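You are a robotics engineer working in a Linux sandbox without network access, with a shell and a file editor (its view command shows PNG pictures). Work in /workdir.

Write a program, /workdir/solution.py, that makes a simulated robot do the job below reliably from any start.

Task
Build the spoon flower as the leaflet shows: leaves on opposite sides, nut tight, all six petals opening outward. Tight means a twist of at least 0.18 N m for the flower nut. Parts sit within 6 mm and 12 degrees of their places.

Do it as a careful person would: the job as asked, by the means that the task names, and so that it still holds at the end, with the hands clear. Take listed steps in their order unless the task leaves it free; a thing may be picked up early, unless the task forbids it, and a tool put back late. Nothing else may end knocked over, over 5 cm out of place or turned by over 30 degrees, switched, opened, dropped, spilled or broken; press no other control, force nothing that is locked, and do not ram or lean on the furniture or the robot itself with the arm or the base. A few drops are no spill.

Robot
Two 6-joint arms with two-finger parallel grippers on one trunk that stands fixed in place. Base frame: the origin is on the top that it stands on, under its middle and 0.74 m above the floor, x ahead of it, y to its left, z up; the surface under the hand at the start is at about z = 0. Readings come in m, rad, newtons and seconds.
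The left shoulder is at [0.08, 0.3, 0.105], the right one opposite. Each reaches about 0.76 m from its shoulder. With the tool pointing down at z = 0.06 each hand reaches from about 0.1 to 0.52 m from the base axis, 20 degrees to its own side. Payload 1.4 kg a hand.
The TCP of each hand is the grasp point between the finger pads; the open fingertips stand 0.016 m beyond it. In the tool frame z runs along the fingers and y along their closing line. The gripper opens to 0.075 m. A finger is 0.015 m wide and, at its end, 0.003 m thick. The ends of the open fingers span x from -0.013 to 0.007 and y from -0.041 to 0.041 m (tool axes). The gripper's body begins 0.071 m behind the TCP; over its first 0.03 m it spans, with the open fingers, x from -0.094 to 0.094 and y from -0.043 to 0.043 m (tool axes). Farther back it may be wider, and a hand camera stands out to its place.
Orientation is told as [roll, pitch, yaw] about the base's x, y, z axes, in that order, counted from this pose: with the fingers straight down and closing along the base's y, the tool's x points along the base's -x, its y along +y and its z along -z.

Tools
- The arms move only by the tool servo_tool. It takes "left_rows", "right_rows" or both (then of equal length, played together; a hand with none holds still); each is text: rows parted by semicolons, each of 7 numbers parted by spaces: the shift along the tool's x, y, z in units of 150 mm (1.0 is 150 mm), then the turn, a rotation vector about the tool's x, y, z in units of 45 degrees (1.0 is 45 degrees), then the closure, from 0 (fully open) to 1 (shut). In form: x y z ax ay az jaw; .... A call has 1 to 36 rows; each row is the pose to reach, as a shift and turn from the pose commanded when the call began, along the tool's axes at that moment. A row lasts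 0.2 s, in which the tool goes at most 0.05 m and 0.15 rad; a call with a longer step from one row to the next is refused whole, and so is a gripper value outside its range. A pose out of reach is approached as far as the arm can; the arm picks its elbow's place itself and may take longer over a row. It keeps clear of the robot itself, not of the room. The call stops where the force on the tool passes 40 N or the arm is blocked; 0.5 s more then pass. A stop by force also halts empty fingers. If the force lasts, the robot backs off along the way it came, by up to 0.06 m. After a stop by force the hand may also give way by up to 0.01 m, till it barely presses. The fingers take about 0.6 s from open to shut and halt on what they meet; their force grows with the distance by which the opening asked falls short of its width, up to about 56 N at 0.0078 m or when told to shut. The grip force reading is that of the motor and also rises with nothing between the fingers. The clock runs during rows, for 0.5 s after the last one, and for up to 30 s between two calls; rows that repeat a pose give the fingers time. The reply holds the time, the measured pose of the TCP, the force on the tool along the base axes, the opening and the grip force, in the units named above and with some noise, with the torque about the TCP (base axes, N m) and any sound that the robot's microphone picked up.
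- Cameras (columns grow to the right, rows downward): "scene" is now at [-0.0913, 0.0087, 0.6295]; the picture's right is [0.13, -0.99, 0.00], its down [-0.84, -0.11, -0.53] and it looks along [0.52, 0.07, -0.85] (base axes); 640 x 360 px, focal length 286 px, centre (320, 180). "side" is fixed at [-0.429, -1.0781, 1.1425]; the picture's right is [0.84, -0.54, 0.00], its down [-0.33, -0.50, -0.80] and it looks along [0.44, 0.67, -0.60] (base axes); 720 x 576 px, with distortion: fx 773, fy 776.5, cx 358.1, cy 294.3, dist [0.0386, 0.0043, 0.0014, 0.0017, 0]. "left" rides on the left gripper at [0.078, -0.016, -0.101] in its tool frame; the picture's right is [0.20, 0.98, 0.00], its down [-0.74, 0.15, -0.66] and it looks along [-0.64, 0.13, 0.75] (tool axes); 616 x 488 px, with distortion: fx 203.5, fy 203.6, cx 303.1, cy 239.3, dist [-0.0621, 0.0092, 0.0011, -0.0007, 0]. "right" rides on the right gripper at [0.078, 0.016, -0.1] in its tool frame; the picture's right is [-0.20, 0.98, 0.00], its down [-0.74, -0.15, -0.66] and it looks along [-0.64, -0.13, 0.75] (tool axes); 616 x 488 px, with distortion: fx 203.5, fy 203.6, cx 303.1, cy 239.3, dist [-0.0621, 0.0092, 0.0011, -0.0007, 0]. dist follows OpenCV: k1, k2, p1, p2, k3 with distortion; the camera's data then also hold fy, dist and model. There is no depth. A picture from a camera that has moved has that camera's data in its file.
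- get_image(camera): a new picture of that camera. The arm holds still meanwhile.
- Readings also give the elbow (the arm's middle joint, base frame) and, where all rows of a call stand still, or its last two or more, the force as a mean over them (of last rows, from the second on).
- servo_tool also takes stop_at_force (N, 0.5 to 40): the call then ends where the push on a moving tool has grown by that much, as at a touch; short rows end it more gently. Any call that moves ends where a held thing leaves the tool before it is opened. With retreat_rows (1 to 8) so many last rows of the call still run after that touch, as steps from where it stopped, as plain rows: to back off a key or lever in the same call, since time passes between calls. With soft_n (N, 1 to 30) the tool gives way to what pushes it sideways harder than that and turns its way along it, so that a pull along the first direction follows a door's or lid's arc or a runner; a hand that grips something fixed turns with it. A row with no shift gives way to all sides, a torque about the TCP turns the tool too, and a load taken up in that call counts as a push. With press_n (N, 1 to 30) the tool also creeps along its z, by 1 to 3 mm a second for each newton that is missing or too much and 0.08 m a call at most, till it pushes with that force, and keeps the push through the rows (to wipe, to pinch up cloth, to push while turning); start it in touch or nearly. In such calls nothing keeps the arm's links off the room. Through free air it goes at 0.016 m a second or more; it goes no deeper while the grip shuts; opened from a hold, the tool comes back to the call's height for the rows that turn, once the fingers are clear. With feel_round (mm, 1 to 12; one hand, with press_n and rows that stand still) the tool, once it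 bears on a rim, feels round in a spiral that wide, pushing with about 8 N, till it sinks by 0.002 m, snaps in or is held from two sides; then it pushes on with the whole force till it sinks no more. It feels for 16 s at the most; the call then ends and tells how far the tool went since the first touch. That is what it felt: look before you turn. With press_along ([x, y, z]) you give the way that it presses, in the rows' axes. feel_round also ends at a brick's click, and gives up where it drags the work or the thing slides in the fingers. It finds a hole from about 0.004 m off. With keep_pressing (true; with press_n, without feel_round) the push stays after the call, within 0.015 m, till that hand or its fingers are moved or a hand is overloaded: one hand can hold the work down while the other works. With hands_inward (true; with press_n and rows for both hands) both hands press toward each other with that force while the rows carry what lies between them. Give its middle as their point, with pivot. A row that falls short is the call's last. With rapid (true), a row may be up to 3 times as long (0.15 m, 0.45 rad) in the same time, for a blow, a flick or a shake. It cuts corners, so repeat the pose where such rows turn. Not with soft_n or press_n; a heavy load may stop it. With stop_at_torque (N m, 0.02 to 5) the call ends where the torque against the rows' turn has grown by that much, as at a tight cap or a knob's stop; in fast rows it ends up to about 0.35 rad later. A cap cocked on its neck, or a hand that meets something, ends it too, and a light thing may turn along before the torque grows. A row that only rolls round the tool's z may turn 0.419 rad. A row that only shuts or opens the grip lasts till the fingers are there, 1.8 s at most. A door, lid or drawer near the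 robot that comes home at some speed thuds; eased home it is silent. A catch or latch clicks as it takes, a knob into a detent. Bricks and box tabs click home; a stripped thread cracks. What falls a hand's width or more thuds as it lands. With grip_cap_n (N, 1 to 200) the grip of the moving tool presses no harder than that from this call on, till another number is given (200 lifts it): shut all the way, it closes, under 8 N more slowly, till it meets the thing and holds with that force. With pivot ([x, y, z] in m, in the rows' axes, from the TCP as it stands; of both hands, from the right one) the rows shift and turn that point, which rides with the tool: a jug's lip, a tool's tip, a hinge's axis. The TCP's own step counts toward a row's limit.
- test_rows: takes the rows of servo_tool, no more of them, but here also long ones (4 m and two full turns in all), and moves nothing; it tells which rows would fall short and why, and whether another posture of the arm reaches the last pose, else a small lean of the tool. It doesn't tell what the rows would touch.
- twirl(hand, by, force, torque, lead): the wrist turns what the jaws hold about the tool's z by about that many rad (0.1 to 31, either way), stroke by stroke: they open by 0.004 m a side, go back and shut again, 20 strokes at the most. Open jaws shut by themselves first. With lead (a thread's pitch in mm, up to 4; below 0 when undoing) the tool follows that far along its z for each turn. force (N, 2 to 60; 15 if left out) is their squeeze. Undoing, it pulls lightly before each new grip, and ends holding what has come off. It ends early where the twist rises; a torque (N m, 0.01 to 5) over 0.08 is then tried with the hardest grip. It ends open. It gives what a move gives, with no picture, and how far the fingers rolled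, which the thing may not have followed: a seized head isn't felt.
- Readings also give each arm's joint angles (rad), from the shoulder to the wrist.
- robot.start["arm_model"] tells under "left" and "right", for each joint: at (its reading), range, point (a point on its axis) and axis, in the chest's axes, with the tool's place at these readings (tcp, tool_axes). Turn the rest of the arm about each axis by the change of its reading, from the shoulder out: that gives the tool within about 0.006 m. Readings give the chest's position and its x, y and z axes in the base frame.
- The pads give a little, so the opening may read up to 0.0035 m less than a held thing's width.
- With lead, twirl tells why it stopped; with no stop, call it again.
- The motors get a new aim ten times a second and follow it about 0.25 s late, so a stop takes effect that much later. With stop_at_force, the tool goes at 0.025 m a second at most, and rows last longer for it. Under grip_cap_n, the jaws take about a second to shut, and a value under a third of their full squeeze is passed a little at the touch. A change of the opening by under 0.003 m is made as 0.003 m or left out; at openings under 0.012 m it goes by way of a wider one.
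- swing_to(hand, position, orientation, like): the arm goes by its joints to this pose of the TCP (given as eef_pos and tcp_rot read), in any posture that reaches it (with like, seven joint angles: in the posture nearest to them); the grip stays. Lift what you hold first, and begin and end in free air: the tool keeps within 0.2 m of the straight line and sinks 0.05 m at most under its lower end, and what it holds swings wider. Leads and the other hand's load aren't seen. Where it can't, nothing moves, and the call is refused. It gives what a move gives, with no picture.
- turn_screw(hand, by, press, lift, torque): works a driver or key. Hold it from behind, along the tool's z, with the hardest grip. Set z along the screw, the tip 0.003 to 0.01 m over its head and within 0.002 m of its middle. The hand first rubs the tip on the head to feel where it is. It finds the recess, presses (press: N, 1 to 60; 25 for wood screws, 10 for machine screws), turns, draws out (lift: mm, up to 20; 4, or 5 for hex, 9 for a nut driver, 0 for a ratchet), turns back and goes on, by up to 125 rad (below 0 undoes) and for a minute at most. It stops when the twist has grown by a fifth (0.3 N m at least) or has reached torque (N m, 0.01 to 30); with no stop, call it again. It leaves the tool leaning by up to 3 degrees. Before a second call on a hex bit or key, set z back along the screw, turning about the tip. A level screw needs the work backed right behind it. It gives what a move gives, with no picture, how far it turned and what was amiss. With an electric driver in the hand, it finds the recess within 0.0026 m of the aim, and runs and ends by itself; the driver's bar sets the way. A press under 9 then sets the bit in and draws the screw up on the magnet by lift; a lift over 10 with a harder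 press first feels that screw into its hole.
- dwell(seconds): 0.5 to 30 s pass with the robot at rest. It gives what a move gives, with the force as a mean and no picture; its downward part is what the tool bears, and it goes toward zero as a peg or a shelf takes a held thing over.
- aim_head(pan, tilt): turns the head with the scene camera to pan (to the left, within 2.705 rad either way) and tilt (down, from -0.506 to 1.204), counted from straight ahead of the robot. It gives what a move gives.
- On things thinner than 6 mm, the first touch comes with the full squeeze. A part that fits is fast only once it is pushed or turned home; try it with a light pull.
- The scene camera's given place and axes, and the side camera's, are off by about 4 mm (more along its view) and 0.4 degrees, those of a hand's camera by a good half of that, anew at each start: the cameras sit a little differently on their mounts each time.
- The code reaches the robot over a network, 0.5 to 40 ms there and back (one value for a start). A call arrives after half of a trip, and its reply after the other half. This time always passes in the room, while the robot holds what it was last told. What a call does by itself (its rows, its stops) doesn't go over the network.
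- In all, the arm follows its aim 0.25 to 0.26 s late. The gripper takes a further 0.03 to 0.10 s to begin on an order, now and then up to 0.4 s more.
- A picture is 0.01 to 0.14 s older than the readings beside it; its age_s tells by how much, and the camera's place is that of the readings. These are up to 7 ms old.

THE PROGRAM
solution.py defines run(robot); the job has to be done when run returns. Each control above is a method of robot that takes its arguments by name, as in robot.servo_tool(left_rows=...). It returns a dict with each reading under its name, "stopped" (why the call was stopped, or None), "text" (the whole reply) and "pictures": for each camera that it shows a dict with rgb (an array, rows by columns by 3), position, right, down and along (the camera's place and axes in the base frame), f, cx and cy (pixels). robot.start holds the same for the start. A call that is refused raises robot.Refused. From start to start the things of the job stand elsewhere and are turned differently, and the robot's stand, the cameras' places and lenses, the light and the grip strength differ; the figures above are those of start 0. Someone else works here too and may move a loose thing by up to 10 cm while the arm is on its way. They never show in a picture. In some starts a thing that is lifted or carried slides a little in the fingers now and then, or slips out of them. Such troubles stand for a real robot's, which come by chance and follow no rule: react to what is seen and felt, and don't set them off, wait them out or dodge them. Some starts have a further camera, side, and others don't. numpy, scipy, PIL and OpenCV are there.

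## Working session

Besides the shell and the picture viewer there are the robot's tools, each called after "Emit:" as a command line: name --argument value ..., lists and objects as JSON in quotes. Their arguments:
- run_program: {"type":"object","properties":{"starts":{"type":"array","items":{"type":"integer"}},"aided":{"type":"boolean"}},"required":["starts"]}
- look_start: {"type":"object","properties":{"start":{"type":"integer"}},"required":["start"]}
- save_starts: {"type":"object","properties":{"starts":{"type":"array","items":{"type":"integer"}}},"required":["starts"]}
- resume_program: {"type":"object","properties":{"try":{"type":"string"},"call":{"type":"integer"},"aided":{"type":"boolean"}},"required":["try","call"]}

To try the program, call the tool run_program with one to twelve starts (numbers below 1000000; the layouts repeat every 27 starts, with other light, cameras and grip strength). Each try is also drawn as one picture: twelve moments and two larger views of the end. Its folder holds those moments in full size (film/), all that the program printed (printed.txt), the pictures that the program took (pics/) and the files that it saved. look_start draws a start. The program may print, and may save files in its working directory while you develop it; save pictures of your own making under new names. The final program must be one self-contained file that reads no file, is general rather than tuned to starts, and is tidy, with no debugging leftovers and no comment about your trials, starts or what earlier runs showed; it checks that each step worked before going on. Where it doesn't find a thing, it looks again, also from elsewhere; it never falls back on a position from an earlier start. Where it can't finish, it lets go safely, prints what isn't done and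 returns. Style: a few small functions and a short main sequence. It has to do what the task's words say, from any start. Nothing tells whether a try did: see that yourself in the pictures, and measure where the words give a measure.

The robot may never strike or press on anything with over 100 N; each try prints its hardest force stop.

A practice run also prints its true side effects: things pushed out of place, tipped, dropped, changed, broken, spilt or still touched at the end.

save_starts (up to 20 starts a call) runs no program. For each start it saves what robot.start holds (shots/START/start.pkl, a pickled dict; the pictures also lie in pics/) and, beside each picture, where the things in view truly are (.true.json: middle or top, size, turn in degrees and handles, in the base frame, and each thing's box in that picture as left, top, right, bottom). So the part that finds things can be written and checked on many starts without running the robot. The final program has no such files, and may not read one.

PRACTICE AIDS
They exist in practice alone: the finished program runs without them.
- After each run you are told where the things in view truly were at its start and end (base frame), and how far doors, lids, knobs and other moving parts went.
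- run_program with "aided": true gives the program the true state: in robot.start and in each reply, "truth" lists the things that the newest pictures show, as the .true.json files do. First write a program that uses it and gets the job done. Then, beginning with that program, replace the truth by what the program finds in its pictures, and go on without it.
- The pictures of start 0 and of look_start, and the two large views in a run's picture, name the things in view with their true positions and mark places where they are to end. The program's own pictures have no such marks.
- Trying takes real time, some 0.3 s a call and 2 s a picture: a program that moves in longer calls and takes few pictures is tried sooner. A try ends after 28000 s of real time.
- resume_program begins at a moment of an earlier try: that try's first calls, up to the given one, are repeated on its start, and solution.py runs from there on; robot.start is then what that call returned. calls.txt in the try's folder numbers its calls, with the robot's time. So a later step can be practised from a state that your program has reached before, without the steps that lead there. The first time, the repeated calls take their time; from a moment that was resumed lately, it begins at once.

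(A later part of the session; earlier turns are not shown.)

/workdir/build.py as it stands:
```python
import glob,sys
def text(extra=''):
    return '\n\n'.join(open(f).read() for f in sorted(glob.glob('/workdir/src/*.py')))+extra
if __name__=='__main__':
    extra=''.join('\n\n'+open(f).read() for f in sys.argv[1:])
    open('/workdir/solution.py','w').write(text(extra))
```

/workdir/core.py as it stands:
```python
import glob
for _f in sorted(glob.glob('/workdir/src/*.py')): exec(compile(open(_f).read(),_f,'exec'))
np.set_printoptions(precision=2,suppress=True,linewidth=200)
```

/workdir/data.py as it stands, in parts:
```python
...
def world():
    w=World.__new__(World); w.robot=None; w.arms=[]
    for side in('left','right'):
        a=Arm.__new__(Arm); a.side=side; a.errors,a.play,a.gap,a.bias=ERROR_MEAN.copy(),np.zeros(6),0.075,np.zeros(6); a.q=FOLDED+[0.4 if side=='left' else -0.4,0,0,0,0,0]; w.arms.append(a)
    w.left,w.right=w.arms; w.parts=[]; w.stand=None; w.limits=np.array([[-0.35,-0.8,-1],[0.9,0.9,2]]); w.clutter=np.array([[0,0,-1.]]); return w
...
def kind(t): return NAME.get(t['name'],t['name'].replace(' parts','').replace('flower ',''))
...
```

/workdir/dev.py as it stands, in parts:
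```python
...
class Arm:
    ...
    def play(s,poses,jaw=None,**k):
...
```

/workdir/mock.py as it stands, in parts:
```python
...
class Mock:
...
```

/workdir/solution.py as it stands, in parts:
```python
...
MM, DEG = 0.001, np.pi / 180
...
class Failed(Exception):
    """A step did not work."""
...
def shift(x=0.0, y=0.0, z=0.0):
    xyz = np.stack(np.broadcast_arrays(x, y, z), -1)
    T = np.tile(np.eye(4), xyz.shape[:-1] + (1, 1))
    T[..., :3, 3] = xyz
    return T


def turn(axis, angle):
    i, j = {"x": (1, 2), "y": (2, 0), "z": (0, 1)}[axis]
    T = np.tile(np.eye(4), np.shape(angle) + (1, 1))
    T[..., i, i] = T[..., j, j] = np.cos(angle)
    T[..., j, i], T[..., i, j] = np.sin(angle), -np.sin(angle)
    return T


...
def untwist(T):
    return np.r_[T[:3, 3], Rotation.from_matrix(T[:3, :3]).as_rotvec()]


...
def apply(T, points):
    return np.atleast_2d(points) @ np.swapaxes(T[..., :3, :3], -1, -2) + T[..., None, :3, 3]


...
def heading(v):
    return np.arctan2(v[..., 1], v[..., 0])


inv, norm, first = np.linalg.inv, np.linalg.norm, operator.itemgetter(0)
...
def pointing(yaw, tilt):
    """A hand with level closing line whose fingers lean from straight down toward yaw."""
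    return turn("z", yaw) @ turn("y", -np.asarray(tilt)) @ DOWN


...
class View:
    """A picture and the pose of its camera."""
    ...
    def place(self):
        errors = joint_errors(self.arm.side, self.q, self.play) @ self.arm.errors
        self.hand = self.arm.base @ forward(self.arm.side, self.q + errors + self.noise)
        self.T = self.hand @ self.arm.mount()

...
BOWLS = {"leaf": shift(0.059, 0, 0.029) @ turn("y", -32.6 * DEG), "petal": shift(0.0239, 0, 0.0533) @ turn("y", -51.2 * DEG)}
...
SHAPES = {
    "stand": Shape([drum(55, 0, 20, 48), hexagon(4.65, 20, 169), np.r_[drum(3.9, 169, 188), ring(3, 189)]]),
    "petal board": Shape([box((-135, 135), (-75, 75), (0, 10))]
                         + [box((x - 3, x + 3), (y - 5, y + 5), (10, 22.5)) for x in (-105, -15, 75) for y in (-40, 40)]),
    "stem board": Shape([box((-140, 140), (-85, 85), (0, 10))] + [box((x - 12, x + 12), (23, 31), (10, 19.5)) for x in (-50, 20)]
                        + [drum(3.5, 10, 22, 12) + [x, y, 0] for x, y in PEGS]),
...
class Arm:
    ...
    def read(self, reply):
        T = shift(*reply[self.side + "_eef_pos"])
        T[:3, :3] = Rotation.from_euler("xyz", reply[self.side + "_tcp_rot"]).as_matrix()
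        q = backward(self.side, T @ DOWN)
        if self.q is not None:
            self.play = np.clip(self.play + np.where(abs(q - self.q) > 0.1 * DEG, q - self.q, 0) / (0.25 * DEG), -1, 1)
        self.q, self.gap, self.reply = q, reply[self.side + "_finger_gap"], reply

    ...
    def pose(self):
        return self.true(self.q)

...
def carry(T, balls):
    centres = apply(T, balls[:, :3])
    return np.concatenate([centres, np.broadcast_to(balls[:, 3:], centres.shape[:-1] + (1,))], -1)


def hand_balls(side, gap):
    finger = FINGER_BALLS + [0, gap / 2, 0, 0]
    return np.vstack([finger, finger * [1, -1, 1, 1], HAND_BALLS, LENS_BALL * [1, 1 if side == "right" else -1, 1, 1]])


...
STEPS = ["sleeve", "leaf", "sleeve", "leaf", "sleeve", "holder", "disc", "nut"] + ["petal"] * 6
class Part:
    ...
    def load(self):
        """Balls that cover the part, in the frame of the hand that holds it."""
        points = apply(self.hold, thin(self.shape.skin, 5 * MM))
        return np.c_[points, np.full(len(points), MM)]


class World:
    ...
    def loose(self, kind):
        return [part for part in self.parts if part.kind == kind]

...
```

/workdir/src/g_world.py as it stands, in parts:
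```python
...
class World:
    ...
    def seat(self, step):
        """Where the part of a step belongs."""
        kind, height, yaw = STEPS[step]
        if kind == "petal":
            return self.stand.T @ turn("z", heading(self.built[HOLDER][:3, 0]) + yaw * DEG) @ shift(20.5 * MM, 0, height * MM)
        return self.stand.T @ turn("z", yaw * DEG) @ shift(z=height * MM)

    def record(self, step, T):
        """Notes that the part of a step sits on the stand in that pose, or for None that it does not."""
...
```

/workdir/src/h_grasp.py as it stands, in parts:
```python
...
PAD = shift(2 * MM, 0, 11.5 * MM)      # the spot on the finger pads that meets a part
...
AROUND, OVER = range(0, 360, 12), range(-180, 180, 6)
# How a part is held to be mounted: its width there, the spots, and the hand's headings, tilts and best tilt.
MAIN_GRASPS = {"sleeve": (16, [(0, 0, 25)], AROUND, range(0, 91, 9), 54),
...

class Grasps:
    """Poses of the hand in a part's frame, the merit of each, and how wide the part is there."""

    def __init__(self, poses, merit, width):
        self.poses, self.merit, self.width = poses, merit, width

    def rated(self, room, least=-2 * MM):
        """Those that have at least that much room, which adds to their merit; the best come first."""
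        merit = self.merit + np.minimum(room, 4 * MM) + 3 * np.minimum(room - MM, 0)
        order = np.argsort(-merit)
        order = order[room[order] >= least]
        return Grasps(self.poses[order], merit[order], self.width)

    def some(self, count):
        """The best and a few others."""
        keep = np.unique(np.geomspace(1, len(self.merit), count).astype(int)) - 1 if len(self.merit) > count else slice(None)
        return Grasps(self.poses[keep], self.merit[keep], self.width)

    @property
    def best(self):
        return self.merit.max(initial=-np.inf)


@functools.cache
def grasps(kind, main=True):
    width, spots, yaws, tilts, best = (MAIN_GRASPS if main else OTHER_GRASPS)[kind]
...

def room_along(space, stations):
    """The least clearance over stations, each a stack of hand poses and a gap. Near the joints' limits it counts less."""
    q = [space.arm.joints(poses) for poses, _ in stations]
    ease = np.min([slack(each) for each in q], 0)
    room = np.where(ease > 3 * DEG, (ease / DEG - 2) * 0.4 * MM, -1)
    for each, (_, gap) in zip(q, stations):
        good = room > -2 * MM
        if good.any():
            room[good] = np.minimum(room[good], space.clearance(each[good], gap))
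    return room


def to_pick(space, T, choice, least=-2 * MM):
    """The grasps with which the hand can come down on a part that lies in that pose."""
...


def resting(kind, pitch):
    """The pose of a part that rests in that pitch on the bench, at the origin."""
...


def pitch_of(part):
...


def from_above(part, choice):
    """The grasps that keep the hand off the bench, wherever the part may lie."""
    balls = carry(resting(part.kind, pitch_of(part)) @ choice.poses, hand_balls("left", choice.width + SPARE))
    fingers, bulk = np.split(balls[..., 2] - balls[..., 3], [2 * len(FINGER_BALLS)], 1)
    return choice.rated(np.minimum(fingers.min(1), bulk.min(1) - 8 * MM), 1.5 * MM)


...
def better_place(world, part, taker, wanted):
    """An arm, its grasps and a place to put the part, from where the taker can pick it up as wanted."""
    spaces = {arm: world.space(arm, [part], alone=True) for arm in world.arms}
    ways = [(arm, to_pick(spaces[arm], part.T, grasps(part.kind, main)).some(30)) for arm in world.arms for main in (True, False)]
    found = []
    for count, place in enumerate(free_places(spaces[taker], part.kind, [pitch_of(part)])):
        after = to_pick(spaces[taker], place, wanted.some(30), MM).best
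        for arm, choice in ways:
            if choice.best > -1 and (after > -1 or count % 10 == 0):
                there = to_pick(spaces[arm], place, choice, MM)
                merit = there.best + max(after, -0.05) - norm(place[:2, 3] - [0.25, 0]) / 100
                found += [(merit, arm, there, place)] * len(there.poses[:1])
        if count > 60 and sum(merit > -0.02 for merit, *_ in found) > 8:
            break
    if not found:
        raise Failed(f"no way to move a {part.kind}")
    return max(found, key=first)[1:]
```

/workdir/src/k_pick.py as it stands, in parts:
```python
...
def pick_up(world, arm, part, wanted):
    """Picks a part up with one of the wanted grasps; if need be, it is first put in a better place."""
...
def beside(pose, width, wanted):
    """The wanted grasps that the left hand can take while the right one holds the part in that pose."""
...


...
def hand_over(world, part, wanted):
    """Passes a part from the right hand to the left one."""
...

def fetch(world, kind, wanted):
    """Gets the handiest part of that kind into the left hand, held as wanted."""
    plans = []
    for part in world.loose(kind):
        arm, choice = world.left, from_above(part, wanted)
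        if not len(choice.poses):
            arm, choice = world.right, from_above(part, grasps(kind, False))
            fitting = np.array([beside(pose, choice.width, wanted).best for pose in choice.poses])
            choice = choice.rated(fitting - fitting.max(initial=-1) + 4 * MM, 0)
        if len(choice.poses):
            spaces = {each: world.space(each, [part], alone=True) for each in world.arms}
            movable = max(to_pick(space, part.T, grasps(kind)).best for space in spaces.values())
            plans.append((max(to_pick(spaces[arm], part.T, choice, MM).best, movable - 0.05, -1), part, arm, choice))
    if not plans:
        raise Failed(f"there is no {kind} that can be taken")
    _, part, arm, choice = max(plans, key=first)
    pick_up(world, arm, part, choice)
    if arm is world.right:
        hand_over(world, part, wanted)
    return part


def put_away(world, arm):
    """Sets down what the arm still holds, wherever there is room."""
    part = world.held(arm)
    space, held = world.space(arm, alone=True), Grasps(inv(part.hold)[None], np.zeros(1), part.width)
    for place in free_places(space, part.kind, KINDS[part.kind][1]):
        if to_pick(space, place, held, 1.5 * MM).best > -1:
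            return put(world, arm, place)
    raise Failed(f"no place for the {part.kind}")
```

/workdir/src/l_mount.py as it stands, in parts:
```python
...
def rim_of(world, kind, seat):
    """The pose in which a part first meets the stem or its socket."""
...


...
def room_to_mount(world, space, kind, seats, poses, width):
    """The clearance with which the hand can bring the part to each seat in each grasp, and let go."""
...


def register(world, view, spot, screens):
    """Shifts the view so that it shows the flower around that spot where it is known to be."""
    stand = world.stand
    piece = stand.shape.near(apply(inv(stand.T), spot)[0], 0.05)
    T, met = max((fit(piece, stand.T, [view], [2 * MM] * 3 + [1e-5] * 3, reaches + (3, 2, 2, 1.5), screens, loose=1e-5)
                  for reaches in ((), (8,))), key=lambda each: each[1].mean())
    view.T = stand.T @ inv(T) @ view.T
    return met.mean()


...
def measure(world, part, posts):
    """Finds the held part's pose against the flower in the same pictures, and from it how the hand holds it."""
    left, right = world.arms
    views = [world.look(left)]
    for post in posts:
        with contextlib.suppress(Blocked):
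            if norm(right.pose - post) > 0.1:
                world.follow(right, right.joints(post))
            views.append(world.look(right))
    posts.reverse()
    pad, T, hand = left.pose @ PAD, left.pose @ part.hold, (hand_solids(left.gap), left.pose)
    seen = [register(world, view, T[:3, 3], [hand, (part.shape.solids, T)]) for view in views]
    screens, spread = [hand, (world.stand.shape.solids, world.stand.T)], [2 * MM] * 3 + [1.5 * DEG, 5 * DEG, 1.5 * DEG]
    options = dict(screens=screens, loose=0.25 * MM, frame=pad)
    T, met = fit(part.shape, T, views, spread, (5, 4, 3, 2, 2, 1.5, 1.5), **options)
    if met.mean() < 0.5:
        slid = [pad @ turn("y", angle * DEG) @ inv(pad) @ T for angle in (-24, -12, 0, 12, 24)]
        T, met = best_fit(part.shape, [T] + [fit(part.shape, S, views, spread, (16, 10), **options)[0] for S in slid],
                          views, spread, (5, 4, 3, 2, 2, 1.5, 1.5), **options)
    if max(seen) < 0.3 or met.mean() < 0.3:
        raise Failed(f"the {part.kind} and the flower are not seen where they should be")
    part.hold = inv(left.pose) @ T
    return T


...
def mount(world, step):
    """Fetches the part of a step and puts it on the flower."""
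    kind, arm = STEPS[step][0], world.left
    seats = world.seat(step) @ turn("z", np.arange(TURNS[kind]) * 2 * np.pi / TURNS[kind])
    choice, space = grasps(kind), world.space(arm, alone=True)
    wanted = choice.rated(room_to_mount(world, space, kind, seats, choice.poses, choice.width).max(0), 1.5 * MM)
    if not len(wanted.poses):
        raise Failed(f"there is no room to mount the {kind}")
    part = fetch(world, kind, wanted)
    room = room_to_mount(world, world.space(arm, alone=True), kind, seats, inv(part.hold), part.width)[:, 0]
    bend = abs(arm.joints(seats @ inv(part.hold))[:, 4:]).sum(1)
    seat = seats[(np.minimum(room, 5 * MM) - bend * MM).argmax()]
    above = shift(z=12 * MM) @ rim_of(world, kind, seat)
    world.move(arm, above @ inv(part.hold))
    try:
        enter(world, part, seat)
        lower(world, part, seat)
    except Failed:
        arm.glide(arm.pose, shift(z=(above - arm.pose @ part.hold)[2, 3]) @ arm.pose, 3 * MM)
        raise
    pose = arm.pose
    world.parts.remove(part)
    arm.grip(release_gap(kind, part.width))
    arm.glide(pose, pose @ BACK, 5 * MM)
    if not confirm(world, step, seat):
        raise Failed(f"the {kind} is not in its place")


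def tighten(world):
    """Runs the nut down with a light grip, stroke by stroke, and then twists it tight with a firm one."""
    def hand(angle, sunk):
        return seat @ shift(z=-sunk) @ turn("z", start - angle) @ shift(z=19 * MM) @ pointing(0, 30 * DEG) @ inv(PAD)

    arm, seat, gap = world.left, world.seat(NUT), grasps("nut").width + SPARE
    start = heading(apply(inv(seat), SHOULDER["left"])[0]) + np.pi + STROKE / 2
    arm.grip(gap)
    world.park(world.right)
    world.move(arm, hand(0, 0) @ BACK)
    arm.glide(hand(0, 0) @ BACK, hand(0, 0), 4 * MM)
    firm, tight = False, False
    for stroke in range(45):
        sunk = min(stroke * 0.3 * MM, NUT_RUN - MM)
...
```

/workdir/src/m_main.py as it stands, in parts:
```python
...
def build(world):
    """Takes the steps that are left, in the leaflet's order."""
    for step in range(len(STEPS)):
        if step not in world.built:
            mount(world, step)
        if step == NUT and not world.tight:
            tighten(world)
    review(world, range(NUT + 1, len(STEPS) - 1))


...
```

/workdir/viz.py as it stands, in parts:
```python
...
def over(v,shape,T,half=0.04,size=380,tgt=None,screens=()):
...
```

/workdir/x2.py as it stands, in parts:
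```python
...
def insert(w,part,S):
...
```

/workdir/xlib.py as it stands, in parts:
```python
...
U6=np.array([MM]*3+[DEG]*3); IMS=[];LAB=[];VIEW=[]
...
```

```bash
cd /workdir; cp -r src old/src_v3; python3 - <<'E'
import re
def sub(f,a,b):
    s=open(f).read(); assert a in s,(f,a); open(f,'w').write(s.replace(a,b))
f='src/h_grasp.py'
s=open(f).read()
i,j=s.index('# How a part is held to be mounted'),s.index('class Grasps')
s=s[:i]+'''FACES = BOWLS["petal"] @ shift(12 * MM, 0, -3 * MM) @ turn("x", np.pi / 2)
# How a part is held to be mounted: its width there, the spots, and the hand's headings, tilts and best tilt.
MAIN_GRASPS = [("sleeve", 16, [shift(z=25 * MM)], AROUND, range(0, 91, 9), 54),
               ("leaf", 18, [shift(z=6 * MM), shift(z=8.5 * MM)], (-150, -30, 30, 150), range(-20, 66, 5), 55),
               ("holder", 47.2, [shift(z=12.5 * MM)], range(30, 360, 60), range(-10, 46, 5), 25),
               ("disc", 30, [shift(z=7.7 * MM)], AROUND, range(0, 41, 5), 20),
               ("nut", 25, [shift(z=19 * MM)], AROUND, range(20, 41, 5), 30),
               ("petal", 36, [shift(21.3 * MM, 0, 50.1 * MM)], (0, 180), range(-180, 180, 4), 58),
               ("petal", 7, [FACES], (0, 180), OVER, 50)]
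# How it is held so that the other hand can take it over.
OTHER_GRASPS = [("sleeve", 16, [shift(z=7 * MM)], AROUND, range(90, 181, 9), 120),
                ("leaf", 6, [shift(22 * MM, 0, 9.5 * MM)], (0, 180), OVER, 150),
                ("holder", 52, [shift(z=2 * MM)], AROUND, range(135, 181, 9), 180),
                ("disc", 30, [shift(z=0.3 * MM)], AROUND, range(140, 181, 8), 180),
                ("nut", 15.6, [shift(z=5 * MM)], AROUND, range(72, 181, 9), 135),
                ("petal", 6, [shift(z=9 * MM), shift(z=19 * MM)], (0, 180), OVER, 100)]


'''+s[j:]
i,j=s.index('@functools.cache\ndef grasps'),s.index('def room_along')
s=s[:i]+'''def family(kind, width, spots, yaws, tilts, best):
    poses = np.array([spot @ pointing(yaw * DEG, tilt * DEG) @ inv(PAD) for spot in spots for yaw in yaws for tilt in tilts])
    balls = carry(poses, hand_balls("left", (width + 4) * MM))
    poses = poses[(cKDTree(SHAPES[kind].skin).query(balls[..., :3])[0] - balls[..., 3]).min(1) > MM]
    return Grasps(poses, -abs(np.arccos(-poses[:, 2, 2].clip(-1, 1)) / DEG - best) * 0.05 * MM, width * MM)


@functools.cache
def grasps(kind, main=True):
    return [family(*row) for row in (MAIN_GRASPS if main else OTHER_GRASPS) if row[0] == kind]


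'''+s[j:]
s=s.replace("grasps(part.kind, main)).some(30)) for arm","grasps(part.kind, main)[0]).some(30)) for arm")
open(f,'w').write(s)
f='src/k_pick.py'
s=open(f).read()
i,j=s.index('def fetch'),s.index('def put_away')
s=s[:i]+'''def first_grasp(world, part, wanted):
    """The arm that is to pick the part up, and its grasps: the left one if it can at once hold it as wanted."""
    choice = from_above(part, wanted)
    if len(choice.poses):
        return world.left, choice
    choice = from_above(part, grasps(part.kind, False)[0])
    fitting = np.array([beside(pose, choice.width, wanted).best for pose in choice.poses]).clip(min=-1)
    return world.right, choice.rated(fitting - fitting.max(initial=-0.5) + 4 * MM, 0)


def fetch(world, kind, wishes):
    """Gets the handiest part of that kind into the left hand, held as in one of the wishes."""
    plans = []
    for part in world.loose(kind):
        spaces = {arm: world.space(arm, [part], alone=True) for arm in world.arms}
        movable = max(to_pick(space, part.T, grasps(kind)[0]).best for space in spaces.values())
        for wanted in wishes:
            arm, choice = first_grasp(world, part, wanted)
            if len(choice.poses):
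                merit = max(to_pick(spaces[arm], part.T, choice, MM).best, movable - 0.05, -1) + wanted.best
                plans.append((merit - 0.06 * (arm is world.right), part, wanted, arm, choice))
    if not plans:
        raise Failed(f"there is no {kind} that can be taken")
    _, part, wanted, arm, choice = max(plans, key=first)
    pick_up(world, arm, part, choice)
    if arm is world.right:
        hand_over(world, part, wanted)
    return part


'''+s[j:]
open(f,'w').write(s)
f='src/l_mount.py'
sub(f,'''def register(''','''def wishes_for(world, kind, seats):
    """The families of grasps in which a part can be mounted on one of these seats."""
    space = world.space(world.left, alone=True)
    wishes = [choice.rated(room_to_mount(world, space, kind, seats, choice.poses, choice.width).max(0), 1.5 * MM)
              for choice in grasps(kind)]
    return [wanted for wanted in wishes if len(wanted.poses)]


def choose_sides(world):
    """Takes another pair of the stem's flats for the leaves if the arm cannot bring them to the leaflet's pair."""
    for angle in 0, 60 * DEG, -60 * DEG:
        seats = world.seat(LEAF) @ turn("z", np.array([angle, angle + np.pi]))
        if all(wishes_for(world, "leaf", seat[None]) for seat in seats):
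            world.stand.T = world.stand.T @ turn("z", angle)
            return


def register(''')
sub(f,'''    choice, space = grasps(kind), world.space(arm, alone=True)
    wanted = choice.rated(room_to_mount(world, space, kind, seats, choice.poses, choice.width).max(0), 1.5 * MM)
    if not len(wanted.poses):
        raise Failed(f"there is no room to mount the {kind}")
    part = fetch(world, kind, wanted)
''','''    part = fetch(world, kind, wishes_for(world, kind, seats))
''')
sub(f,'grasps("nut").width','grasps("nut")[0].width')
sub(f,'[2 * MM] * 3 + [1.5 * DEG, 5 * DEG, 1.5 * DEG]','[2 * MM] * 3 + [3 * DEG, 5 * DEG, 3 * DEG]')
sub('src/m_main.py','''        if step not in world.built:
''','''        if step == LEAF and step not in world.built:
            choose_sides(world)
        if step not in world.built:
''')
E
cat > dev2.py <<'E'
"""dev harness, appended to the program for aided runs"""
import sys,pickle,os,time,traceback; sys.path.insert(0,'/workdir')
np.set_printoptions(precision=2,suppress=True,linewidth=200)
NAME={'stem sleeve':'sleeve','spoon leaf':'leaf','petal holder':'holder','centre disc':'disc','flower nut':'nut','spoon petal':'petal','flower stand':'stand','stem parts board':'stem board','petal board':'petal board'}
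REC=[];TRUTH={};T0=time.time();LOG=open('log.txt','w',buffering=1); NCALL=[0]; WORLD=[]; LAST={}; U6=np.array([MM]*3+[DEG]*3); FITS=[]
def log(*a): print(f'{time.time()-T0:5.0f} c{NCALL[0]} v{len(REC)}',*a,file=LOG)
class Spy:
    def __init__(s,r): s.r=r
    def __getattr__(s,k):
        f=getattr(s.r,k)
        if not callable(f) or k=='Refused': return f
        def g(**a):
            NCALL[0]+=1; r=f(**a); LAST[k]=r
            if k=='get_image':
                s.truth=r.get('truth',[])
                for t in s.truth: TRUTH[t['name'],tuple(t['centre'])]=dict(t,n=len(REC))
            elif r.get('stopped') or any('out of reach' in key for key in r):
                log('STOP',k,r.get('stopped'),{key:r[key] for key in r if 'reach' in key or 'force' in key or 'torque' in key},[x.q/DEG for x in WORLD[0].arms] if WORLD else '')
                pickle.dump((a,{key:r[key] for key in r if key!='pictures'},[x.command for x in WORLD[0].arms] if WORLD else None),open(f'stop{NCALL[0]}.pkl','wb'))
            return r
        return g
_init=View.__init__
def _hook(s,p,a,b):
    _init(s,p,a,b); s.n=len(REC); REC.append(1)
    pickle.dump((dict(p,rgb=cv2.imencode('.png',p['rgb'])[1]),a and (a.side,a.play.copy(),a.gap),b,a and a.errors,WORLD and state(WORLD[0],False)),open(f'view{s.n}.pkl','wb'))
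View.__init__=_hook
_winit=World.__init__
def _whook(s,robot): _winit(s,Spy(robot)); WORLD[:]=[s]
World.__init__=_whook
def around(name,before=None,after=None):
    g=globals()[name]
    def h(*a,**k):
        t=time.time(); before and before(*a,**k)
        try: r=g(*a,**k)
        except Failed as e:
            if not hasattr(e,'told'): e.told=1; log('FAILED in',name,e,[f.name for f in traceback.extract_tb(e.__traceback__)][1:],fits())
            raise
        after and after(r,time.time()-t,*a,**k); return r
    globals()[name]=h
def after(name,f): around(name,None,f)
def state(w,full=True): return dict(errors=[a.errors for a in w.arms],end=w.end,clutter=w.clutter if full else None,parts=[(p.kind,p.T,p.score,p.arm and p.arm.side,p.hold,p.width) for p in w.parts],built=dict(w.built),tight=w.tight,truth=list(TRUTH.values()) if full else getattr(w.robot,'truth',None) if 'truth' in w.robot.__dict__ else None,views=len(REC),q=[a.q for a in w.arms],gap=[a.gap for a in w.arms],play=[a.play for a in w.arms],jaw=[a.jaw for a in w.arms],bias=[a.bias for a in w.arms],call=NCALL[0])
def dump(name): pickle.dump(state(WORLD[0]),open(f'{name}.pkl','wb'))
def restore(robot,file):
    S=pickle.load(open(file,'rb')); w=World(robot); w.end=S['end']; w.limits[1,1]=w.end+0.045; w.clutter=S['clutter']; w.tight=S['tight']; w.parts=[]
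    for a,e,j,b,p in zip(w.arms,S['errors'],S['jaw'],S['bias'],S['play']): a.errors,a.jaw,a.bias,a.play=e,j,b,p
    for k,T,s,side,hold,width in S['parts']:
        p=Part(k,T,s); p.arm,p.hold,p.width=side and getattr(w,side),hold,width; w.parts.append(p)
    w.stand=w.parts[0]
    for k,T in S['built'].items(): w.record(k,w.stand.T@T)
    NCALL[0]+=S['call']; return w
def tr(kind,p):
    T=[t for t in TRUTH.values() if NAME.get(t['name'])==kind]; new=[t for t in T if t['n']>=len(REC)-1 and norm(p-t['centre'])<0.03]
    return min(new or T,key=lambda t:norm(p-t['centre']),default=dict(centre=[0,0,0],yaw=0,tilt=0))
def offset(w): return (apply(w.stand.T,[0,0,0.0945])[0]-tr('stand',w.stand.T[:3,3])['centre'])
def versus(kind,T):
    m=apply(T,SHAPES[kind].points); m=apply(T,SHAPES[kind].middle)[0]; t=tr(kind,m)
    return f"true-seen {(t['centre']-m+offset(WORLD[0]))/MM} yaw {t['yaw']}/{heading(T[:3,0])/DEG:.0f} tilt {t['tilt']}/{np.arccos(T[2,2].clip(-1,1))/DEG:.1f}"
def report(w):
    off=np.mean([(p.middle-tr(p.kind,p.middle)['centre'])*[1,1,0] for p in w.parts[:3]],0); out=[]
    for p in w.parts[3:]:
        t=tr(p.kind,p.middle); out.append(f"{p.kind[:2]}{p.score*100:.0f}/{norm(p.middle-off-t['centre'])/MM:.0f}/{np.arccos(p.T[2,2].clip(-1,1))/DEG-t['tilt']:.0f}")
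    return f"stand {w.stand.T[:3,3]/MM} yaw {heading(w.stand.T[:3,0])/DEG:.0f} "+' '.join(out)
def fits(n=8):
    s=' '.join(f'{x*100:.0f}' for x in FITS[-n:]); FITS.clear(); return '['+s+']'
def tilt(T): return round(float(np.arccos(-T[2,2].clip(-1,1))/DEG))
after('fit',lambda r,*a,**k:FITS.append(r[1].mean()))
after('look_closer',lambda r,t,w,p,*a:log('   closer',[(v.n,v.arm.side[0],round(float(norm(v.eye-p)),2)) for v in r],round(t)))
after('find_fixtures',lambda r,t,*a:log('   fixtures',round(t)))
after('find_parts',lambda r,t,w,v,k,n:log('   found',k,np.array([p.score for p in w.loose(k)]),round(t)))
after('survey',lambda r,t,w:(log('SURVEY',report(w),round(t)),dump(f'survey{len(w.built)}')))
around('mount',lambda w,s:(dump(f'mount{s}'),log('MOUNT',s,STEPS[s][0])),lambda r,t,*a:log('  mounted',round(t)))
around('tighten',lambda w:(dump('tighten'),log('TIGHTEN')),lambda r,t,*a:log('  tight',round(t)))
around('take',lambda w,a,p,c:log('  take',a.side,p.kind,p.middle/MM,'tilt',tilt(p.T@c.poses[0]),'rel',tilt(c.poses[0]),'merit',round(c.best/MM,1)))
def _before_close(w,a,p,pose,width): FITS.clear(); LAST['T']=p.T
around('close_on',_before_close,lambda r,t,w,a,p,pose,width:log('   closed',fits(),'gap',round(a.gap/MM,1),'moved',untwist(inv(LAST['T'])@a.pose@p.hold)/U6,'miss',(p.hold@pose)[:3,3]/MM))
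around('put',lambda w,a,place:log('  put',a.side,place[:3,3]/MM))
around('hand_over',lambda *a:(dump(f'over{len(WORLD[0].built)}'),log('  hand over')))
after('meeting',lambda r,t,*a:log('   meeting',r[0][:3,3]/MM,'rel',tilt(r[1]),round(t)))
after('better_place',lambda r,t,*a:log('  better place',r[0].side,round(t)))
around('enter',lambda w,p,seat:(dump(f'enter{len(w.built)}'),LAST.update(seat=seat),log('  enter',w.left.q/DEG)))
def _before_measure(w,p,posts): FITS.clear(); LAST['hold']=p.hold
around('measure',_before_measure,lambda T,t,w,p,posts:log('   measure',fits(),'off',untwist(inv(rim_of(w,p.kind,LAST['seat']))@T)/U6,'hold',(untwist(inv(PAD)@p.hold@inv(LAST['hold'])@PAD)/U6).round(1),versus(p.kind,T)))
after('lower',lambda r,t,w,p,seat:log('  lowered',untwist(inv(seat)@w.left.pose@p.hold)/U6))
around('confirm',lambda *a:FITS.clear(),lambda r,t,w,s,seat:log('  confirm',s,r,fits(),untwist(inv(seat)@w.stand.T@w.built[s])/U6 if r else '',versus(STEPS[s][0],seat)))
for _n in 'put_away','free_hands','review','fetch': around(_n)
E
cat > mock4.py <<'E'
"""full-flow dry run from a survey dump, with perception stubbed: python3 mock4.py 039_start17"""
import sys,runpy,os,time,pickle; sys.path.insert(0,'/workdir')
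from mock import Mock
import numpy as np
folder=sys.argv[1]; s=int(folder.split('start')[1]); m=Mock(s); G=runpy.run_path('/workdir/solution.py'); G=G['run'].__globals__
S=pickle.load(open(f'/workdir/runs/{folder}/survey0.pkl','rb')); m.truth=S['truth']
def survey(w):
    if w.parts: print('second survey'); sys.exit()
    w.clutter=S['clutter']; w.parts=[G['Part'](k,T,s) for k,T,s,*_ in S['parts']]; w.stand=w.parts[0]
    for a,e in zip(w.arms,S['errors']): a.errors=e
G['survey']=survey; G['bench_end']=lambda v:S['end']; G['fit']=lambda shape,T,*a,**k:(T,np.full(9,.8))
_st=m.servo_tool
def servo(**k):
    r=_st(**k); w=G['WORLD'][0]
    for a in w.arms:
        if a.jaw==1: m.gap[a.side]=r[a.side+'_finger_gap']=W.get(a.side,0.025)
    if 'stop_at_torque' in k:
        W['n']=W.get('n',0)+1
        if W['n']>4: r['stopped']='torque'
    return r
m.servo_tool=servo; W={}
_c=G['close_on']
def close_on(w,a,p,pose,width): W[a.side]=width; _c(w,a,p,pose,width)
G['close_on']=close_on
t=time.time(); G['run'](m); print('calls',m.calls,'sim',m.t,'real',time.time()-t)
E
python3 build.py dev2.py; mkdir -p /tmp/m /tmp/m2; ls runs | tail -8; (cd /tmp/m; OMP_NUM_THREADS=1 timeout 500 python3 /workdir/mock4.py 039_start17 2>&1 | tail -20; cut -c1-150 log.txt | grep -v measure | tail -80)
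```

```text
038_start22
038_start24
038_start5
038_start7
039_start17
039_start3
039_start5
039_start6
Trouble: there is no leaf that can be taken.
second survey
    0 c8 v1 MOUNT 0 sleeve
   10 c8 v1   take left sleeve [ 367.82 -153.89   29.36] tilt 45 rel 45 merit 11.6
   10 c17 v2    closed [] gap 16.0 moved [ 0.03  0.01 -0.    0.01 -0.    0.  ] miss [-0.08 -0.   -0.  ]
   10 c20 v2   enter [-36.45   0.21  88.35  49.67   8.31  10.21]
   14 c44 v8   lowered [-0.02  0.05 52.9   0.01  0.   -0.  ]
   21 c57 v10    closer [(8, 'l', 0.14), (9, 'l', 0.13)] 7
   21 c57 v10   confirm 0 True [] [ 0.  0.  0.  0. -0.  0.] true-seen [   9.  -198.   -10.5] yaw -141.0/36 tilt 0/0.0
   21 c57 v10   mounted 21
   22 c57 v10 MOUNT 1 leaf
   24 c57 v10   better place left 2
   24 c57 v10   take left leaf [457.42   1.85  12.68] tilt 13 rel 25 merit 5.7
   25 c68 v11    closed [] gap 18.0 moved [ 0.01 -0.02 -0.   -0.01  0.01 -0.  ] miss [-0.05  0.   -0.  ]
   25 c69 v11   put left [172.03 -71.9    3.08]
   30 c75 v11   take left leaf [ 155.83 -112.33   11.54] tilt 39 rel 55 merit 8.9
   30 c84 v12    closed [] gap 18.0 moved [ 0.01 -0.02 -0.   -0.01  0.01 -0.  ] miss [-0.09  0.   -0.  ]
   31 c87 v12   enter [-22.75  11.57  80.87  64.86  51.3   60.91]
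   67 c115 v18   lowered [ 0.01 -0.05 12.96 -0.01 -0.   -0.  ]
   70 c126 v20    closer [(18, 'l', 0.13), (19, 'r', 0.13)] 3
   71 c126 v20   confirm 1 True [] [-0. -0.  0. -0.  0. -8.] true-seen [120.05 -12.3  -67.35] yaw -85.0/-124 tilt 20/0.0
   71 c126 v20   mounted 49
   71 c126 v20 MOUNT 2 sleeve
   81 c126 v20   better place right 4
   81 c126 v20   take right sleeve [ 468.72 -218.83   29.34] tilt 46 rel 45 merit 7.6
   82 c137 v21    closed [] gap 16.0 moved [-0.02  0.01 -0.   -0.    0.01  0.  ] miss [-0.03 -0.   -0.  ]
   82 c138 v21   put right [211.02  38.62   0.  ]
   85 c144 v21   take left sleeve [211.02  38.6   18.  ] tilt 45 rel 45 merit 11.6
   86 c155 v22    closed [] gap 16.0 moved [-0.05 -0.04 -0.   -0.01  0.01  0.  ] miss [-0.03 -0.   -0.01]
   87 c158 v22   enter [-41.14   0.14  88.38  49.63  -6.3   -4.35]
   88 c181 v28   lowered [-0.03  0.05  4.93  0.01  0.01  0.  ]
   92 c193 v30    closer [(28, 'l', 0.13), (29, 'l', 0.13)] 4
   92 c193 v30   confirm 2 True [] [ 0.  0.  0.  0. -0.  0.] true-seen [   9.  -198.   -58.5] yaw -141.0/16 tilt 0/0.0
   92 c193 v30   mounted 22
   92 c193 v30 MOUNT 3 leaf
   93 c193 v30 FAILED in fetch there is no leaf that can be taken ['fetch'] []
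```

```bash
cd /workdir; cat >> data.py <<'E'
def restore(file):
    """offline world from a full state dump"""
    S=pickle.load(open(file,'rb')) if isinstance(file,str) else file; w=world(); w.built={}; w.end=S['end']; w.limits[1,1]=w.end+0.045; w.tight=S['tight']; w.truth=S['truth']
    if S['clutter'] is not None: w.clutter=S['clutter']
    for a,*x in zip(w.arms,S['errors'],S['jaw'],S['bias'],S['play'],S['q'],S['gap']): a.errors,a.jaw,a.bias,a.play,a.q,a.gap=x
    for k,T,s,side,hold,width in S['parts']:
        p=Part(k,T,s); p.arm,p.hold,p.width=side and getattr(w,side),hold,width; w.parts.append(p)
    if w.parts: w.stand=w.parts[0]
    for k,T in S['built'].items(): w.record(k,w.stand.T@T)
    return w
E
cat > t3.py <<'E'
from data import *
w=restore('/tmp/m/mount3.pkl'); W=wishes_for(w,'leaf',w.seat(3)[None]); print(len(W),heading(w.stand.T[:3,0])/DEG)
for c in W: print(heading(c.poses[:,:3,1])/DEG-90,np.arccos(-c.poses[:,2,2])/DEG,c.merit/MM)
for p in w.loose('leaf'):
    print(pitch_of(p),len(from_above(p,W[0]).poses)); c=from_above(p,grasps('leaf',False)[0]); print(len(c.poses),[beside(x,c.width,W[0]).best for x in c.poses])
    c=from_above(p,grasps('leaf')[0]); print(np.c_[heading(c.poses[:,:3,1])/DEG-90,np.arccos(-c.poses[:,2,2])/DEG,c.poses[:,0,2],c.merit/MM].round(1).tolist())
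E
OMP_NUM_THREADS=1 python3 t3.py
```

```text
1 -123.5903639607743
[-150. -150. -150. -150. -150. -150. -150. -150. -150.  -30.  -30.] [55. 55. 50. 50. 60. 45. 45. 40. 40. 60. 65.] [4.   4.   3.75 3.75 3.75 3.5  3.5  2.1  1.83 1.44 1.12]
20 0
0 []
[[-30.0, 55.0, 0.7, 2.5], [30.0, 55.0, 0.7, 2.5], [30.0, 50.0, 0.7, 2.3], [-30.0, 50.0, 0.7, 2.3], [-30.0, 60.0, 0.8, 2.2], [30.0, 60.0, 0.8, 2.2], [30.0, 45.0, 0.6, 2.1], [-30.0, 45.0, 0.6, 2.1], [30.0, 40.0, 0.6, 2.0], [-30.0, 40.0, 0.6, 2.0], [-30.0, 65.0, 0.8, 2.0], [-30.0, 35.0, 0.5, 1.9], [30.0, 35.0, 0.5, 1.9], [30.0, 30.0, 0.4, 1.8], [-30.0, 30.0, 0.4, 1.8], [-30.0, 25.0, 0.4, 1.7], [30.0, 25.0, 0.4, 1.7], [30.0, 20.0, 0.3, 1.7], [-30.0, 20.0, 0.3, 1.7], [-150.0, 15.0, 0.2, 1.5], [-210.0, 15.0, 0.2, 1.5], [-150.0, 20.0, 0.3, 1.4], [-210.0, 20.0, 0.3, 1.4], [-150.0, 30.0, -0.4, 1.2], [-30.0, 15.0, 0.2, 1.2], [30.0, 15.0, 0.2, 1.2], [-150.0, 10.0, 0.2, 1.0], [-210.0, 10.0, 0.2, 1.0], [-210.0, 25.0, -0.4, 1.0], [-150.0, 25.0, -0.4, 1.0], [-150.0, 20.0, -0.3, 0.8], [-210.0, 20.0, -0.3, 0.8], [-210.0, 5.0, 0.1, 0.6], [-150.0, 5.0, 0.1, 0.6], [-150.0, 15.0, -0.2, 0.6], [-210.0, 15.0, -0.2, 0.6], [-210.0, 10.0, -0.2, 0.4], [-150.0, 10.0, -0.2, 0.4], [-150.0, 5.0, -0.1, 0.2], [-210.0, 5.0, -0.1, 0.2], [-210.0, 0.0, -0.0, 0.1], [-150.0, 0.0, -0.0, 0.1], [-30.0, 10.0, 0.2, 0.1], [30.0, 10.0, 0.2, 0.1]]
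```

```bash
cd /workdir; python3 - <<'E'
def sub(f,a,b):
    s=open(f).read(); assert a in s,(f,a); open(f,'w').write(s.replace(a,b))
sub('src/l_mount.py','''    for angle in 0, 60 * DEG, -60 * DEG:
        seats = world.seat(LEAF) @ turn("z", np.array([angle, angle + np.pi]))
        if all(wishes_for(world, "leaf", seat[None]) for seat in seats):
            world.stand.T = world.stand.T @ turn("z", angle)
            return
''','''    def ease(angle):
        seats = world.seat(LEAF) @ turn("z", np.array([[angle], [angle + np.pi]]))
        return min(4 * MM, *[max([from_above("leaf", 20, wanted).best for wanted in wishes_for(world, "leaf", seat)] + [-1])
                             for seat in seats])

    world.stand.T = world.stand.T @ turn("z", max([0, 60 * DEG, -60 * DEG], key=ease))
''')
sub('src/h_grasp.py','''def from_above(part, choice):
    """The grasps that keep the hand off the bench, wherever the part may lie."""
    balls = carry(resting(part.kind, pitch_of(part)) @''','''def from_above(kind, pitch, choice):
    """The grasps that keep the hand off the bench, wherever a part may lie in that pitch."""
    balls = carry(resting(kind, pitch) @''')
sub('src/k_pick.py','from_above(part, wanted)','from_above(part.kind, pitch_of(part), wanted)')
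sub('src/k_pick.py','from_above(part, grasps','from_above(part.kind, pitch_of(part), grasps')
sub('mock4.py',"w.stand=w.parts[0]\n","w.stand=w.parts[0]; w.stand.T=G['shift'](*w.stand.T[:3,3])@G['turn']('z',-np.pi/2)\n")
sub('mock4.py',"t=time.time(); G['run'](m);","import cProfile; t=time.time(); cProfile.runctx('G[\"run\"](m)',globals(),{},'prof');")
E
python3 build.py dev2.py; (cd /tmp/m; OMP_NUM_THREADS=1 timeout 560 python3 /workdir/mock4.py 039_start17 2>&1 | tail -20 ) & (cd /tmp/m2; OMP_NUM_THREADS=1 timeout 560 python3 /workdir/mock4.py 039_start3 2>&1 | tail -20 ); wait; for d in m m2; do cut -c1-110 /tmp/$d/log.txt | grep -v -e measure -e closed -e confirm -e closer| tail -70; done
```

```text
Trouble: no free way for the left arm.
second survey
calls 381 sim 987.7999999999978 real 187.09114718437195
mock: beyond limits [-60.4   -6.32  71.4  132.82 -21.92  63.71]
mock: beyond limits [-58.54  -7.04  71.58 130.04 -20.76  60.36]
mock: beyond limits [-56.68  -7.76  71.77 127.26 -19.61  57.01]
mock: beyond limits [-54.81  -8.48  71.96 124.48 -18.45  53.65]
mock: beyond limits [-52.95  -9.2   72.15 121.7  -17.3   50.3 ]
mock: beyond limits [-51.09  -9.92  72.34 118.92 -16.15  46.95]
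mock: beyond limits [-49.22 -10.64  72.53 116.14 -14.99  43.59]
mock: beyond limits [-47.36 -11.36  72.72 113.36 -13.84  40.24]
mock: beyond limits [-45.5  -12.08  72.91 110.58 -12.69  36.89]
mock: beyond limits [-43.63 -12.8   73.1  107.8  -11.53  33.53]
mock: beyond limits [-41.77 -13.52  73.29 105.02 -10.38  30.18]
mock: beyond limits [-39.91 -14.24  73.48 102.24  -9.23  26.83]
mock: beyond limits [-38.04 -14.96  73.67  99.46  -8.07  23.47]
mock: beyond limits [-36.18 -15.68  73.86  96.68  -6.92  20.12]
mock: beyond limits [-34.32 -16.4   74.05  93.9   -5.77  16.77]
mock: beyond limits [-32.45 -17.12  74.24  91.12  -4.61  13.41]
mock: beyond limits [-30.59 -17.84  74.43  88.34  -3.46  10.06]
Trouble: no way to move a petal.
second survey
calls 574 sim 1509.700000000003 real 301.4192419052124
    0 c8 v1 MOUNT 0 sleeve
   10 c8 v1   take left sleeve [ 367.82 -153.89   29.36] tilt 45 rel 45 merit 11.6
   10 c20 v2   enter [-40.44  -0.05  88.63  49.34  -4.14  -2.3 ]
   13 c45 v8   lowered [ 0.    0.06 52.87  0.01 -0.    0.  ]
   22 c57 v10   mounted 22
   22 c57 v10 MOUNT 1 leaf
   23 c57 v10   take left leaf [457.42   1.85  12.68] tilt 16 rel 30 merit 9.7
   26 c70 v11   enter [-35.91  15.91  66.74  72.29  12.24  23.31]
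   50 c94 v17   lowered [-0.03 -0.04 48.97 -0.01  0.01  0.  ]
   55 c105 v19   mounted 32
   55 c105 v19 MOUNT 2 sleeve
   66 c105 v19   better place right 4
   66 c105 v19   take right sleeve [ 468.72 -218.83   29.34] tilt 46 rel 45 merit 7.6
   66 c116 v20   put right [245.68  45.03   0.  ]
   88 c124 v20   take left sleeve [245.71  45.16  18.  ] tilt 45 rel 45 merit 11.6
   93 c142 v21   enter [-40.16  -0.04  88.62  49.35  -4.11  -2.13]
   95 c165 v27   lowered [ 0.    0.06  4.93  0.01 -0.    0.  ]
  100 c179 v29   mounted 45
  100 c179 v29 MOUNT 3 leaf
  103 c179 v29   better place right 2
  103 c179 v29   take right leaf [ 86.54 -95.92  11.76] tilt 11 rel 20 merit 4.8
  103 c190 v30   put right [195.35 -75.28   3.08]
  103 c195 v30   take left leaf [152.74 -68.37  11.54] tilt 48 rel 30 merit 7.7
  106 c210 v31   enter [-36.19  15.92  66.72  72.3   12.21  23.34]
  113 c233 v37   lowered [ 0.03  0.04  0.97  0.01 -0.01  0.  ]
  122 c243 v39   mounted 21
  122 c243 v39 MOUNT 4 sleeve
  129 c243 v39   better place right 2
  129 c243 v39   take right sleeve [ 345.62 -248.22    8.52] tilt 7 rel 90 merit 3.8
  138 c255 v40   put right [160.28 -52.92   8.  ]
  138 c260 v40   take left sleeve [178.09 -48.73   8.  ] tilt 0 rel 90 merit 8.8
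  141 c275 v41   enter [-19.46 -12.46 137.94 -33.09  50.63   2.13]
  143 c292 v47   lowered [-0.01 -0.04 11.93 -0.01  0.   -0.01]
  148 c303 v49   mounted 27
  148 c303 v49 MOUNT 5 holder
  152 c303 v49   better place right 3
  152 c303 v49   take right holder [ 540.35 -282.47    9.  ] tilt 34 rel 35 merit 7.5
  154 c316 v50   put right [ 184.93 -139.11    0.  ]
  155 c321 v50   take left holder [ 184.95 -139.1     9.  ] tilt 30 rel 30 merit 11.8
  158 c335 v51   enter [-36.18  16.31  65.24  73.4   12.24  23.49]
  159 c349 v57   lowered [ 0.02 -0.04 -1.01 -0.01 -0.    0.  ]
  163 c360 v59   mounted 14
  163 c360 v59 MOUNT 6 disc
  169 c360 v59   better place right 4
  169 c360 v59   take right disc [ 312.21 -290.93    4.17] tilt 4 rel 5 merit 5.0
  169 c371 v60   put right [264.06  35.83   0.  ]
  171 c380 v60   take left disc [263.98  35.85   4.  ] tilt 30 rel 30 merit 7.5
  173 c396 v61   enter [-38.82  14.22  69.38  69.2   -0.03   1.59]
  174 c408 v67   lowered [ 0.04  0.01 -1.01  0.   -0.01  0.  ]
  177 c418 v69   mounted 14
  177 c418 v69 MOUNT 7 nut
  180 c418 v69   take left nut [244.85  -8.78  13.59] tilt 30 rel 30 merit 12.0
  183 c434 v70   enter [-37.71  15.52  64.93  72.58   4.55   9.49]
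  183 c445 v76   lowered [-0.01  0.14 -1.22  0.01  0.   -0.  ]
  187 c454 v78   mounted 10
  187 c454 v78 TIGHTEN
  187 c457 v78 FAILED in tighten no free way for the left arm ['tighten', 'move', 'follow', 'route'] []
   28 c93 v12   enter [-30.68  12.56  69.2   77.1   12.77  24.42]
   51 c118 v18   lowered [-0.03 -0.04 50.48 -0.01  0.01  0.  ]
   59 c128 v20   mounted 39
   59 c128 v20 MOUNT 2 sleeve
   64 c128 v20   take left sleeve [ 167.07 -242.19   19.19] tilt 45 rel 45 merit 11.6
   65 c140 v21   enter [-31.75  -8.31  96.17  48.24   5.38   1.79]
   68 c164 v27   lowered [-0.04  0.03  4.93  0.01  0.01 -0.  ]
   75 c178 v29   mounted 15
   75 c178 v29 MOUNT 3 leaf
   78 c178 v29   better place right 3
   78 c178 v29   take right leaf [453.81 -46.66  22.01] tilt 15 rel 5 merit 4.5
   79 c191 v30   put right [ 170.64 -153.63    3.08]
   80 c196 v30   take left leaf [ 131.06 -135.4    11.54] tilt 48 rel 30 merit 7.7
   82 c211 v31   enter [-29.44   7.64  76.53  70.37  15.58  24.51]
   87 c234 v37   lowered [ 0.03  0.04  0.94  0.01 -0.01  0.  ]
   92 c244 v39   mounted 18
   92 c244 v39 MOUNT 4 sleeve
  101 c244 v39   better place right 4
  101 c244 v39   take right sleeve [ 410.13 -257.6    19.29] tilt 45 rel 45 merit 7.6
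  105 c256 v40   put right [262.85  35.4    0.  ]
  105 c261 v40   take left sleeve [262.74  35.11  18.  ] tilt 45 rel 45 merit 11.6
  107 c277 v41   enter [-31.65  -8.4   96.23  48.21   5.29   1.71]
  108 c295 v47   lowered [ 0.01  0.04 -1.06  0.01 -0.    0.  ]
  114 c306 v49   mounted 21
  114 c306 v49 MOUNT 5 holder
  114 c306 v49   take left holder [ 353.16 -237.82    9.6 ] tilt 40 rel 40 merit 11.2
  116 c320 v50   enter [-26.62  -0.92  88.77  58.16  21.58  24.18]
  119 c336 v56   lowered [-0.02 -0.04 -1.04 -0.01  0.   -0.  ]
  123 c348 v58   mounted 10
  123 c348 v58 MOUNT 6 disc
  129 c348 v58   better place right 4
  129 c348 v58   take right disc [ 525.67 -145.21   10.3 ] tilt 34 rel 40 merit -8.9
  130 c360 v59   put right [251.47  77.2    0.  ]
  143 c367 v59   take left disc [251.44  77.12   4.  ] tilt 25 rel 25 merit 7.9
  148 c384 v60   enter [-32.59  10.64  72.07  73.34   3.04   2.18]
  149 c397 v66   lowered [ 0.01  0.04 -1.01  0.01 -0.   -0.  ]
  152 c406 v68   mounted 28
  152 c406 v68 MOUNT 7 nut
  154 c406 v68   take left nut [183.67 133.68  13.86] tilt 29 rel 30 merit 12.0
  155 c420 v69   enter [-33.74   6.12  76.17  68.69  -0.94  -5.9 ]
  159 c433 v75   lowered [ 0.4  -0.03 -0.78 -0.01 -0.1  -0.  ]
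  162 c442 v77   mounted 10
  162 c442 v77 TIGHTEN
  162 c469 v77 STOP servo_tool torque {'left_finger_force': 0, 'left_contact_force': [0, 0, 0], 'left_wrist_to
  162 c475 v77 STOP servo_tool torque {'left_finger_force': 0, 'left_contact_force': [0, 0, 0], 'left_wrist_to
  169 c492 v81   tight 7
  169 c492 v81 MOUNT 8 petal
  170 c492 v81   take right petal [182.91  65.07   4.39] tilt 44 rel 102 merit 11.8
  177 c504 v82   hand over
  178 c504 v82    meeting [252.17  65.38  95.82] rel 95 1
  188 c526 v83   enter [-62.86 -17.22 144.36 -42.36 -42.34  39.42]
  191 c548 v92   lowered [-0.03 -0.01 -1.05 -0.    0.    0.01]
  195 c559 v94   mounted 27
  195 c559 v94 MOUNT 9 petal
  196 c559 v94   take left petal [157.78 -31.65   4.21] tilt 2 rel 60 merit 11.3
  198 c572 v95   enter [-45.21  -0.47  93.51  46.49 -47.22 -42.97]
  201 c595 v104   lowered [-0.01  0.04 -1.02  0.01  0.    0.  ]
  204 c604 v106   mounted 8
  204 c604 v106 MOUNT 10 petal
  210 c604 v106   better place left 5
  210 c604 v106   take left petal [494.68 382.54   5.18] tilt 24 rel 36 merit 4.8
  212 c615 v107   put left [182.24  26.09  -0.34]
  269 c623 v107   take right petal [169.5   67.     2.43] tilt 44 rel 102 merit 11.7
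  269 c636 v108   hand over
  271 c636 v108    meeting [343.33 103.94 223.2 ] rel 55 2
  273 c652 v109   enter [-46.84 -22.53 108.18  57.1  -41.68 -93.81]
  290 c682 v118   lowered [ 0.03 -0.01 -1.04 -0.   -0.01  0.  ]
  293 c691 v120   mounted 90
  293 c691 v120 MOUNT 11 petal
  301 c691 v120 FAILED in better_place no way to move a petal ['better_place'] []
```

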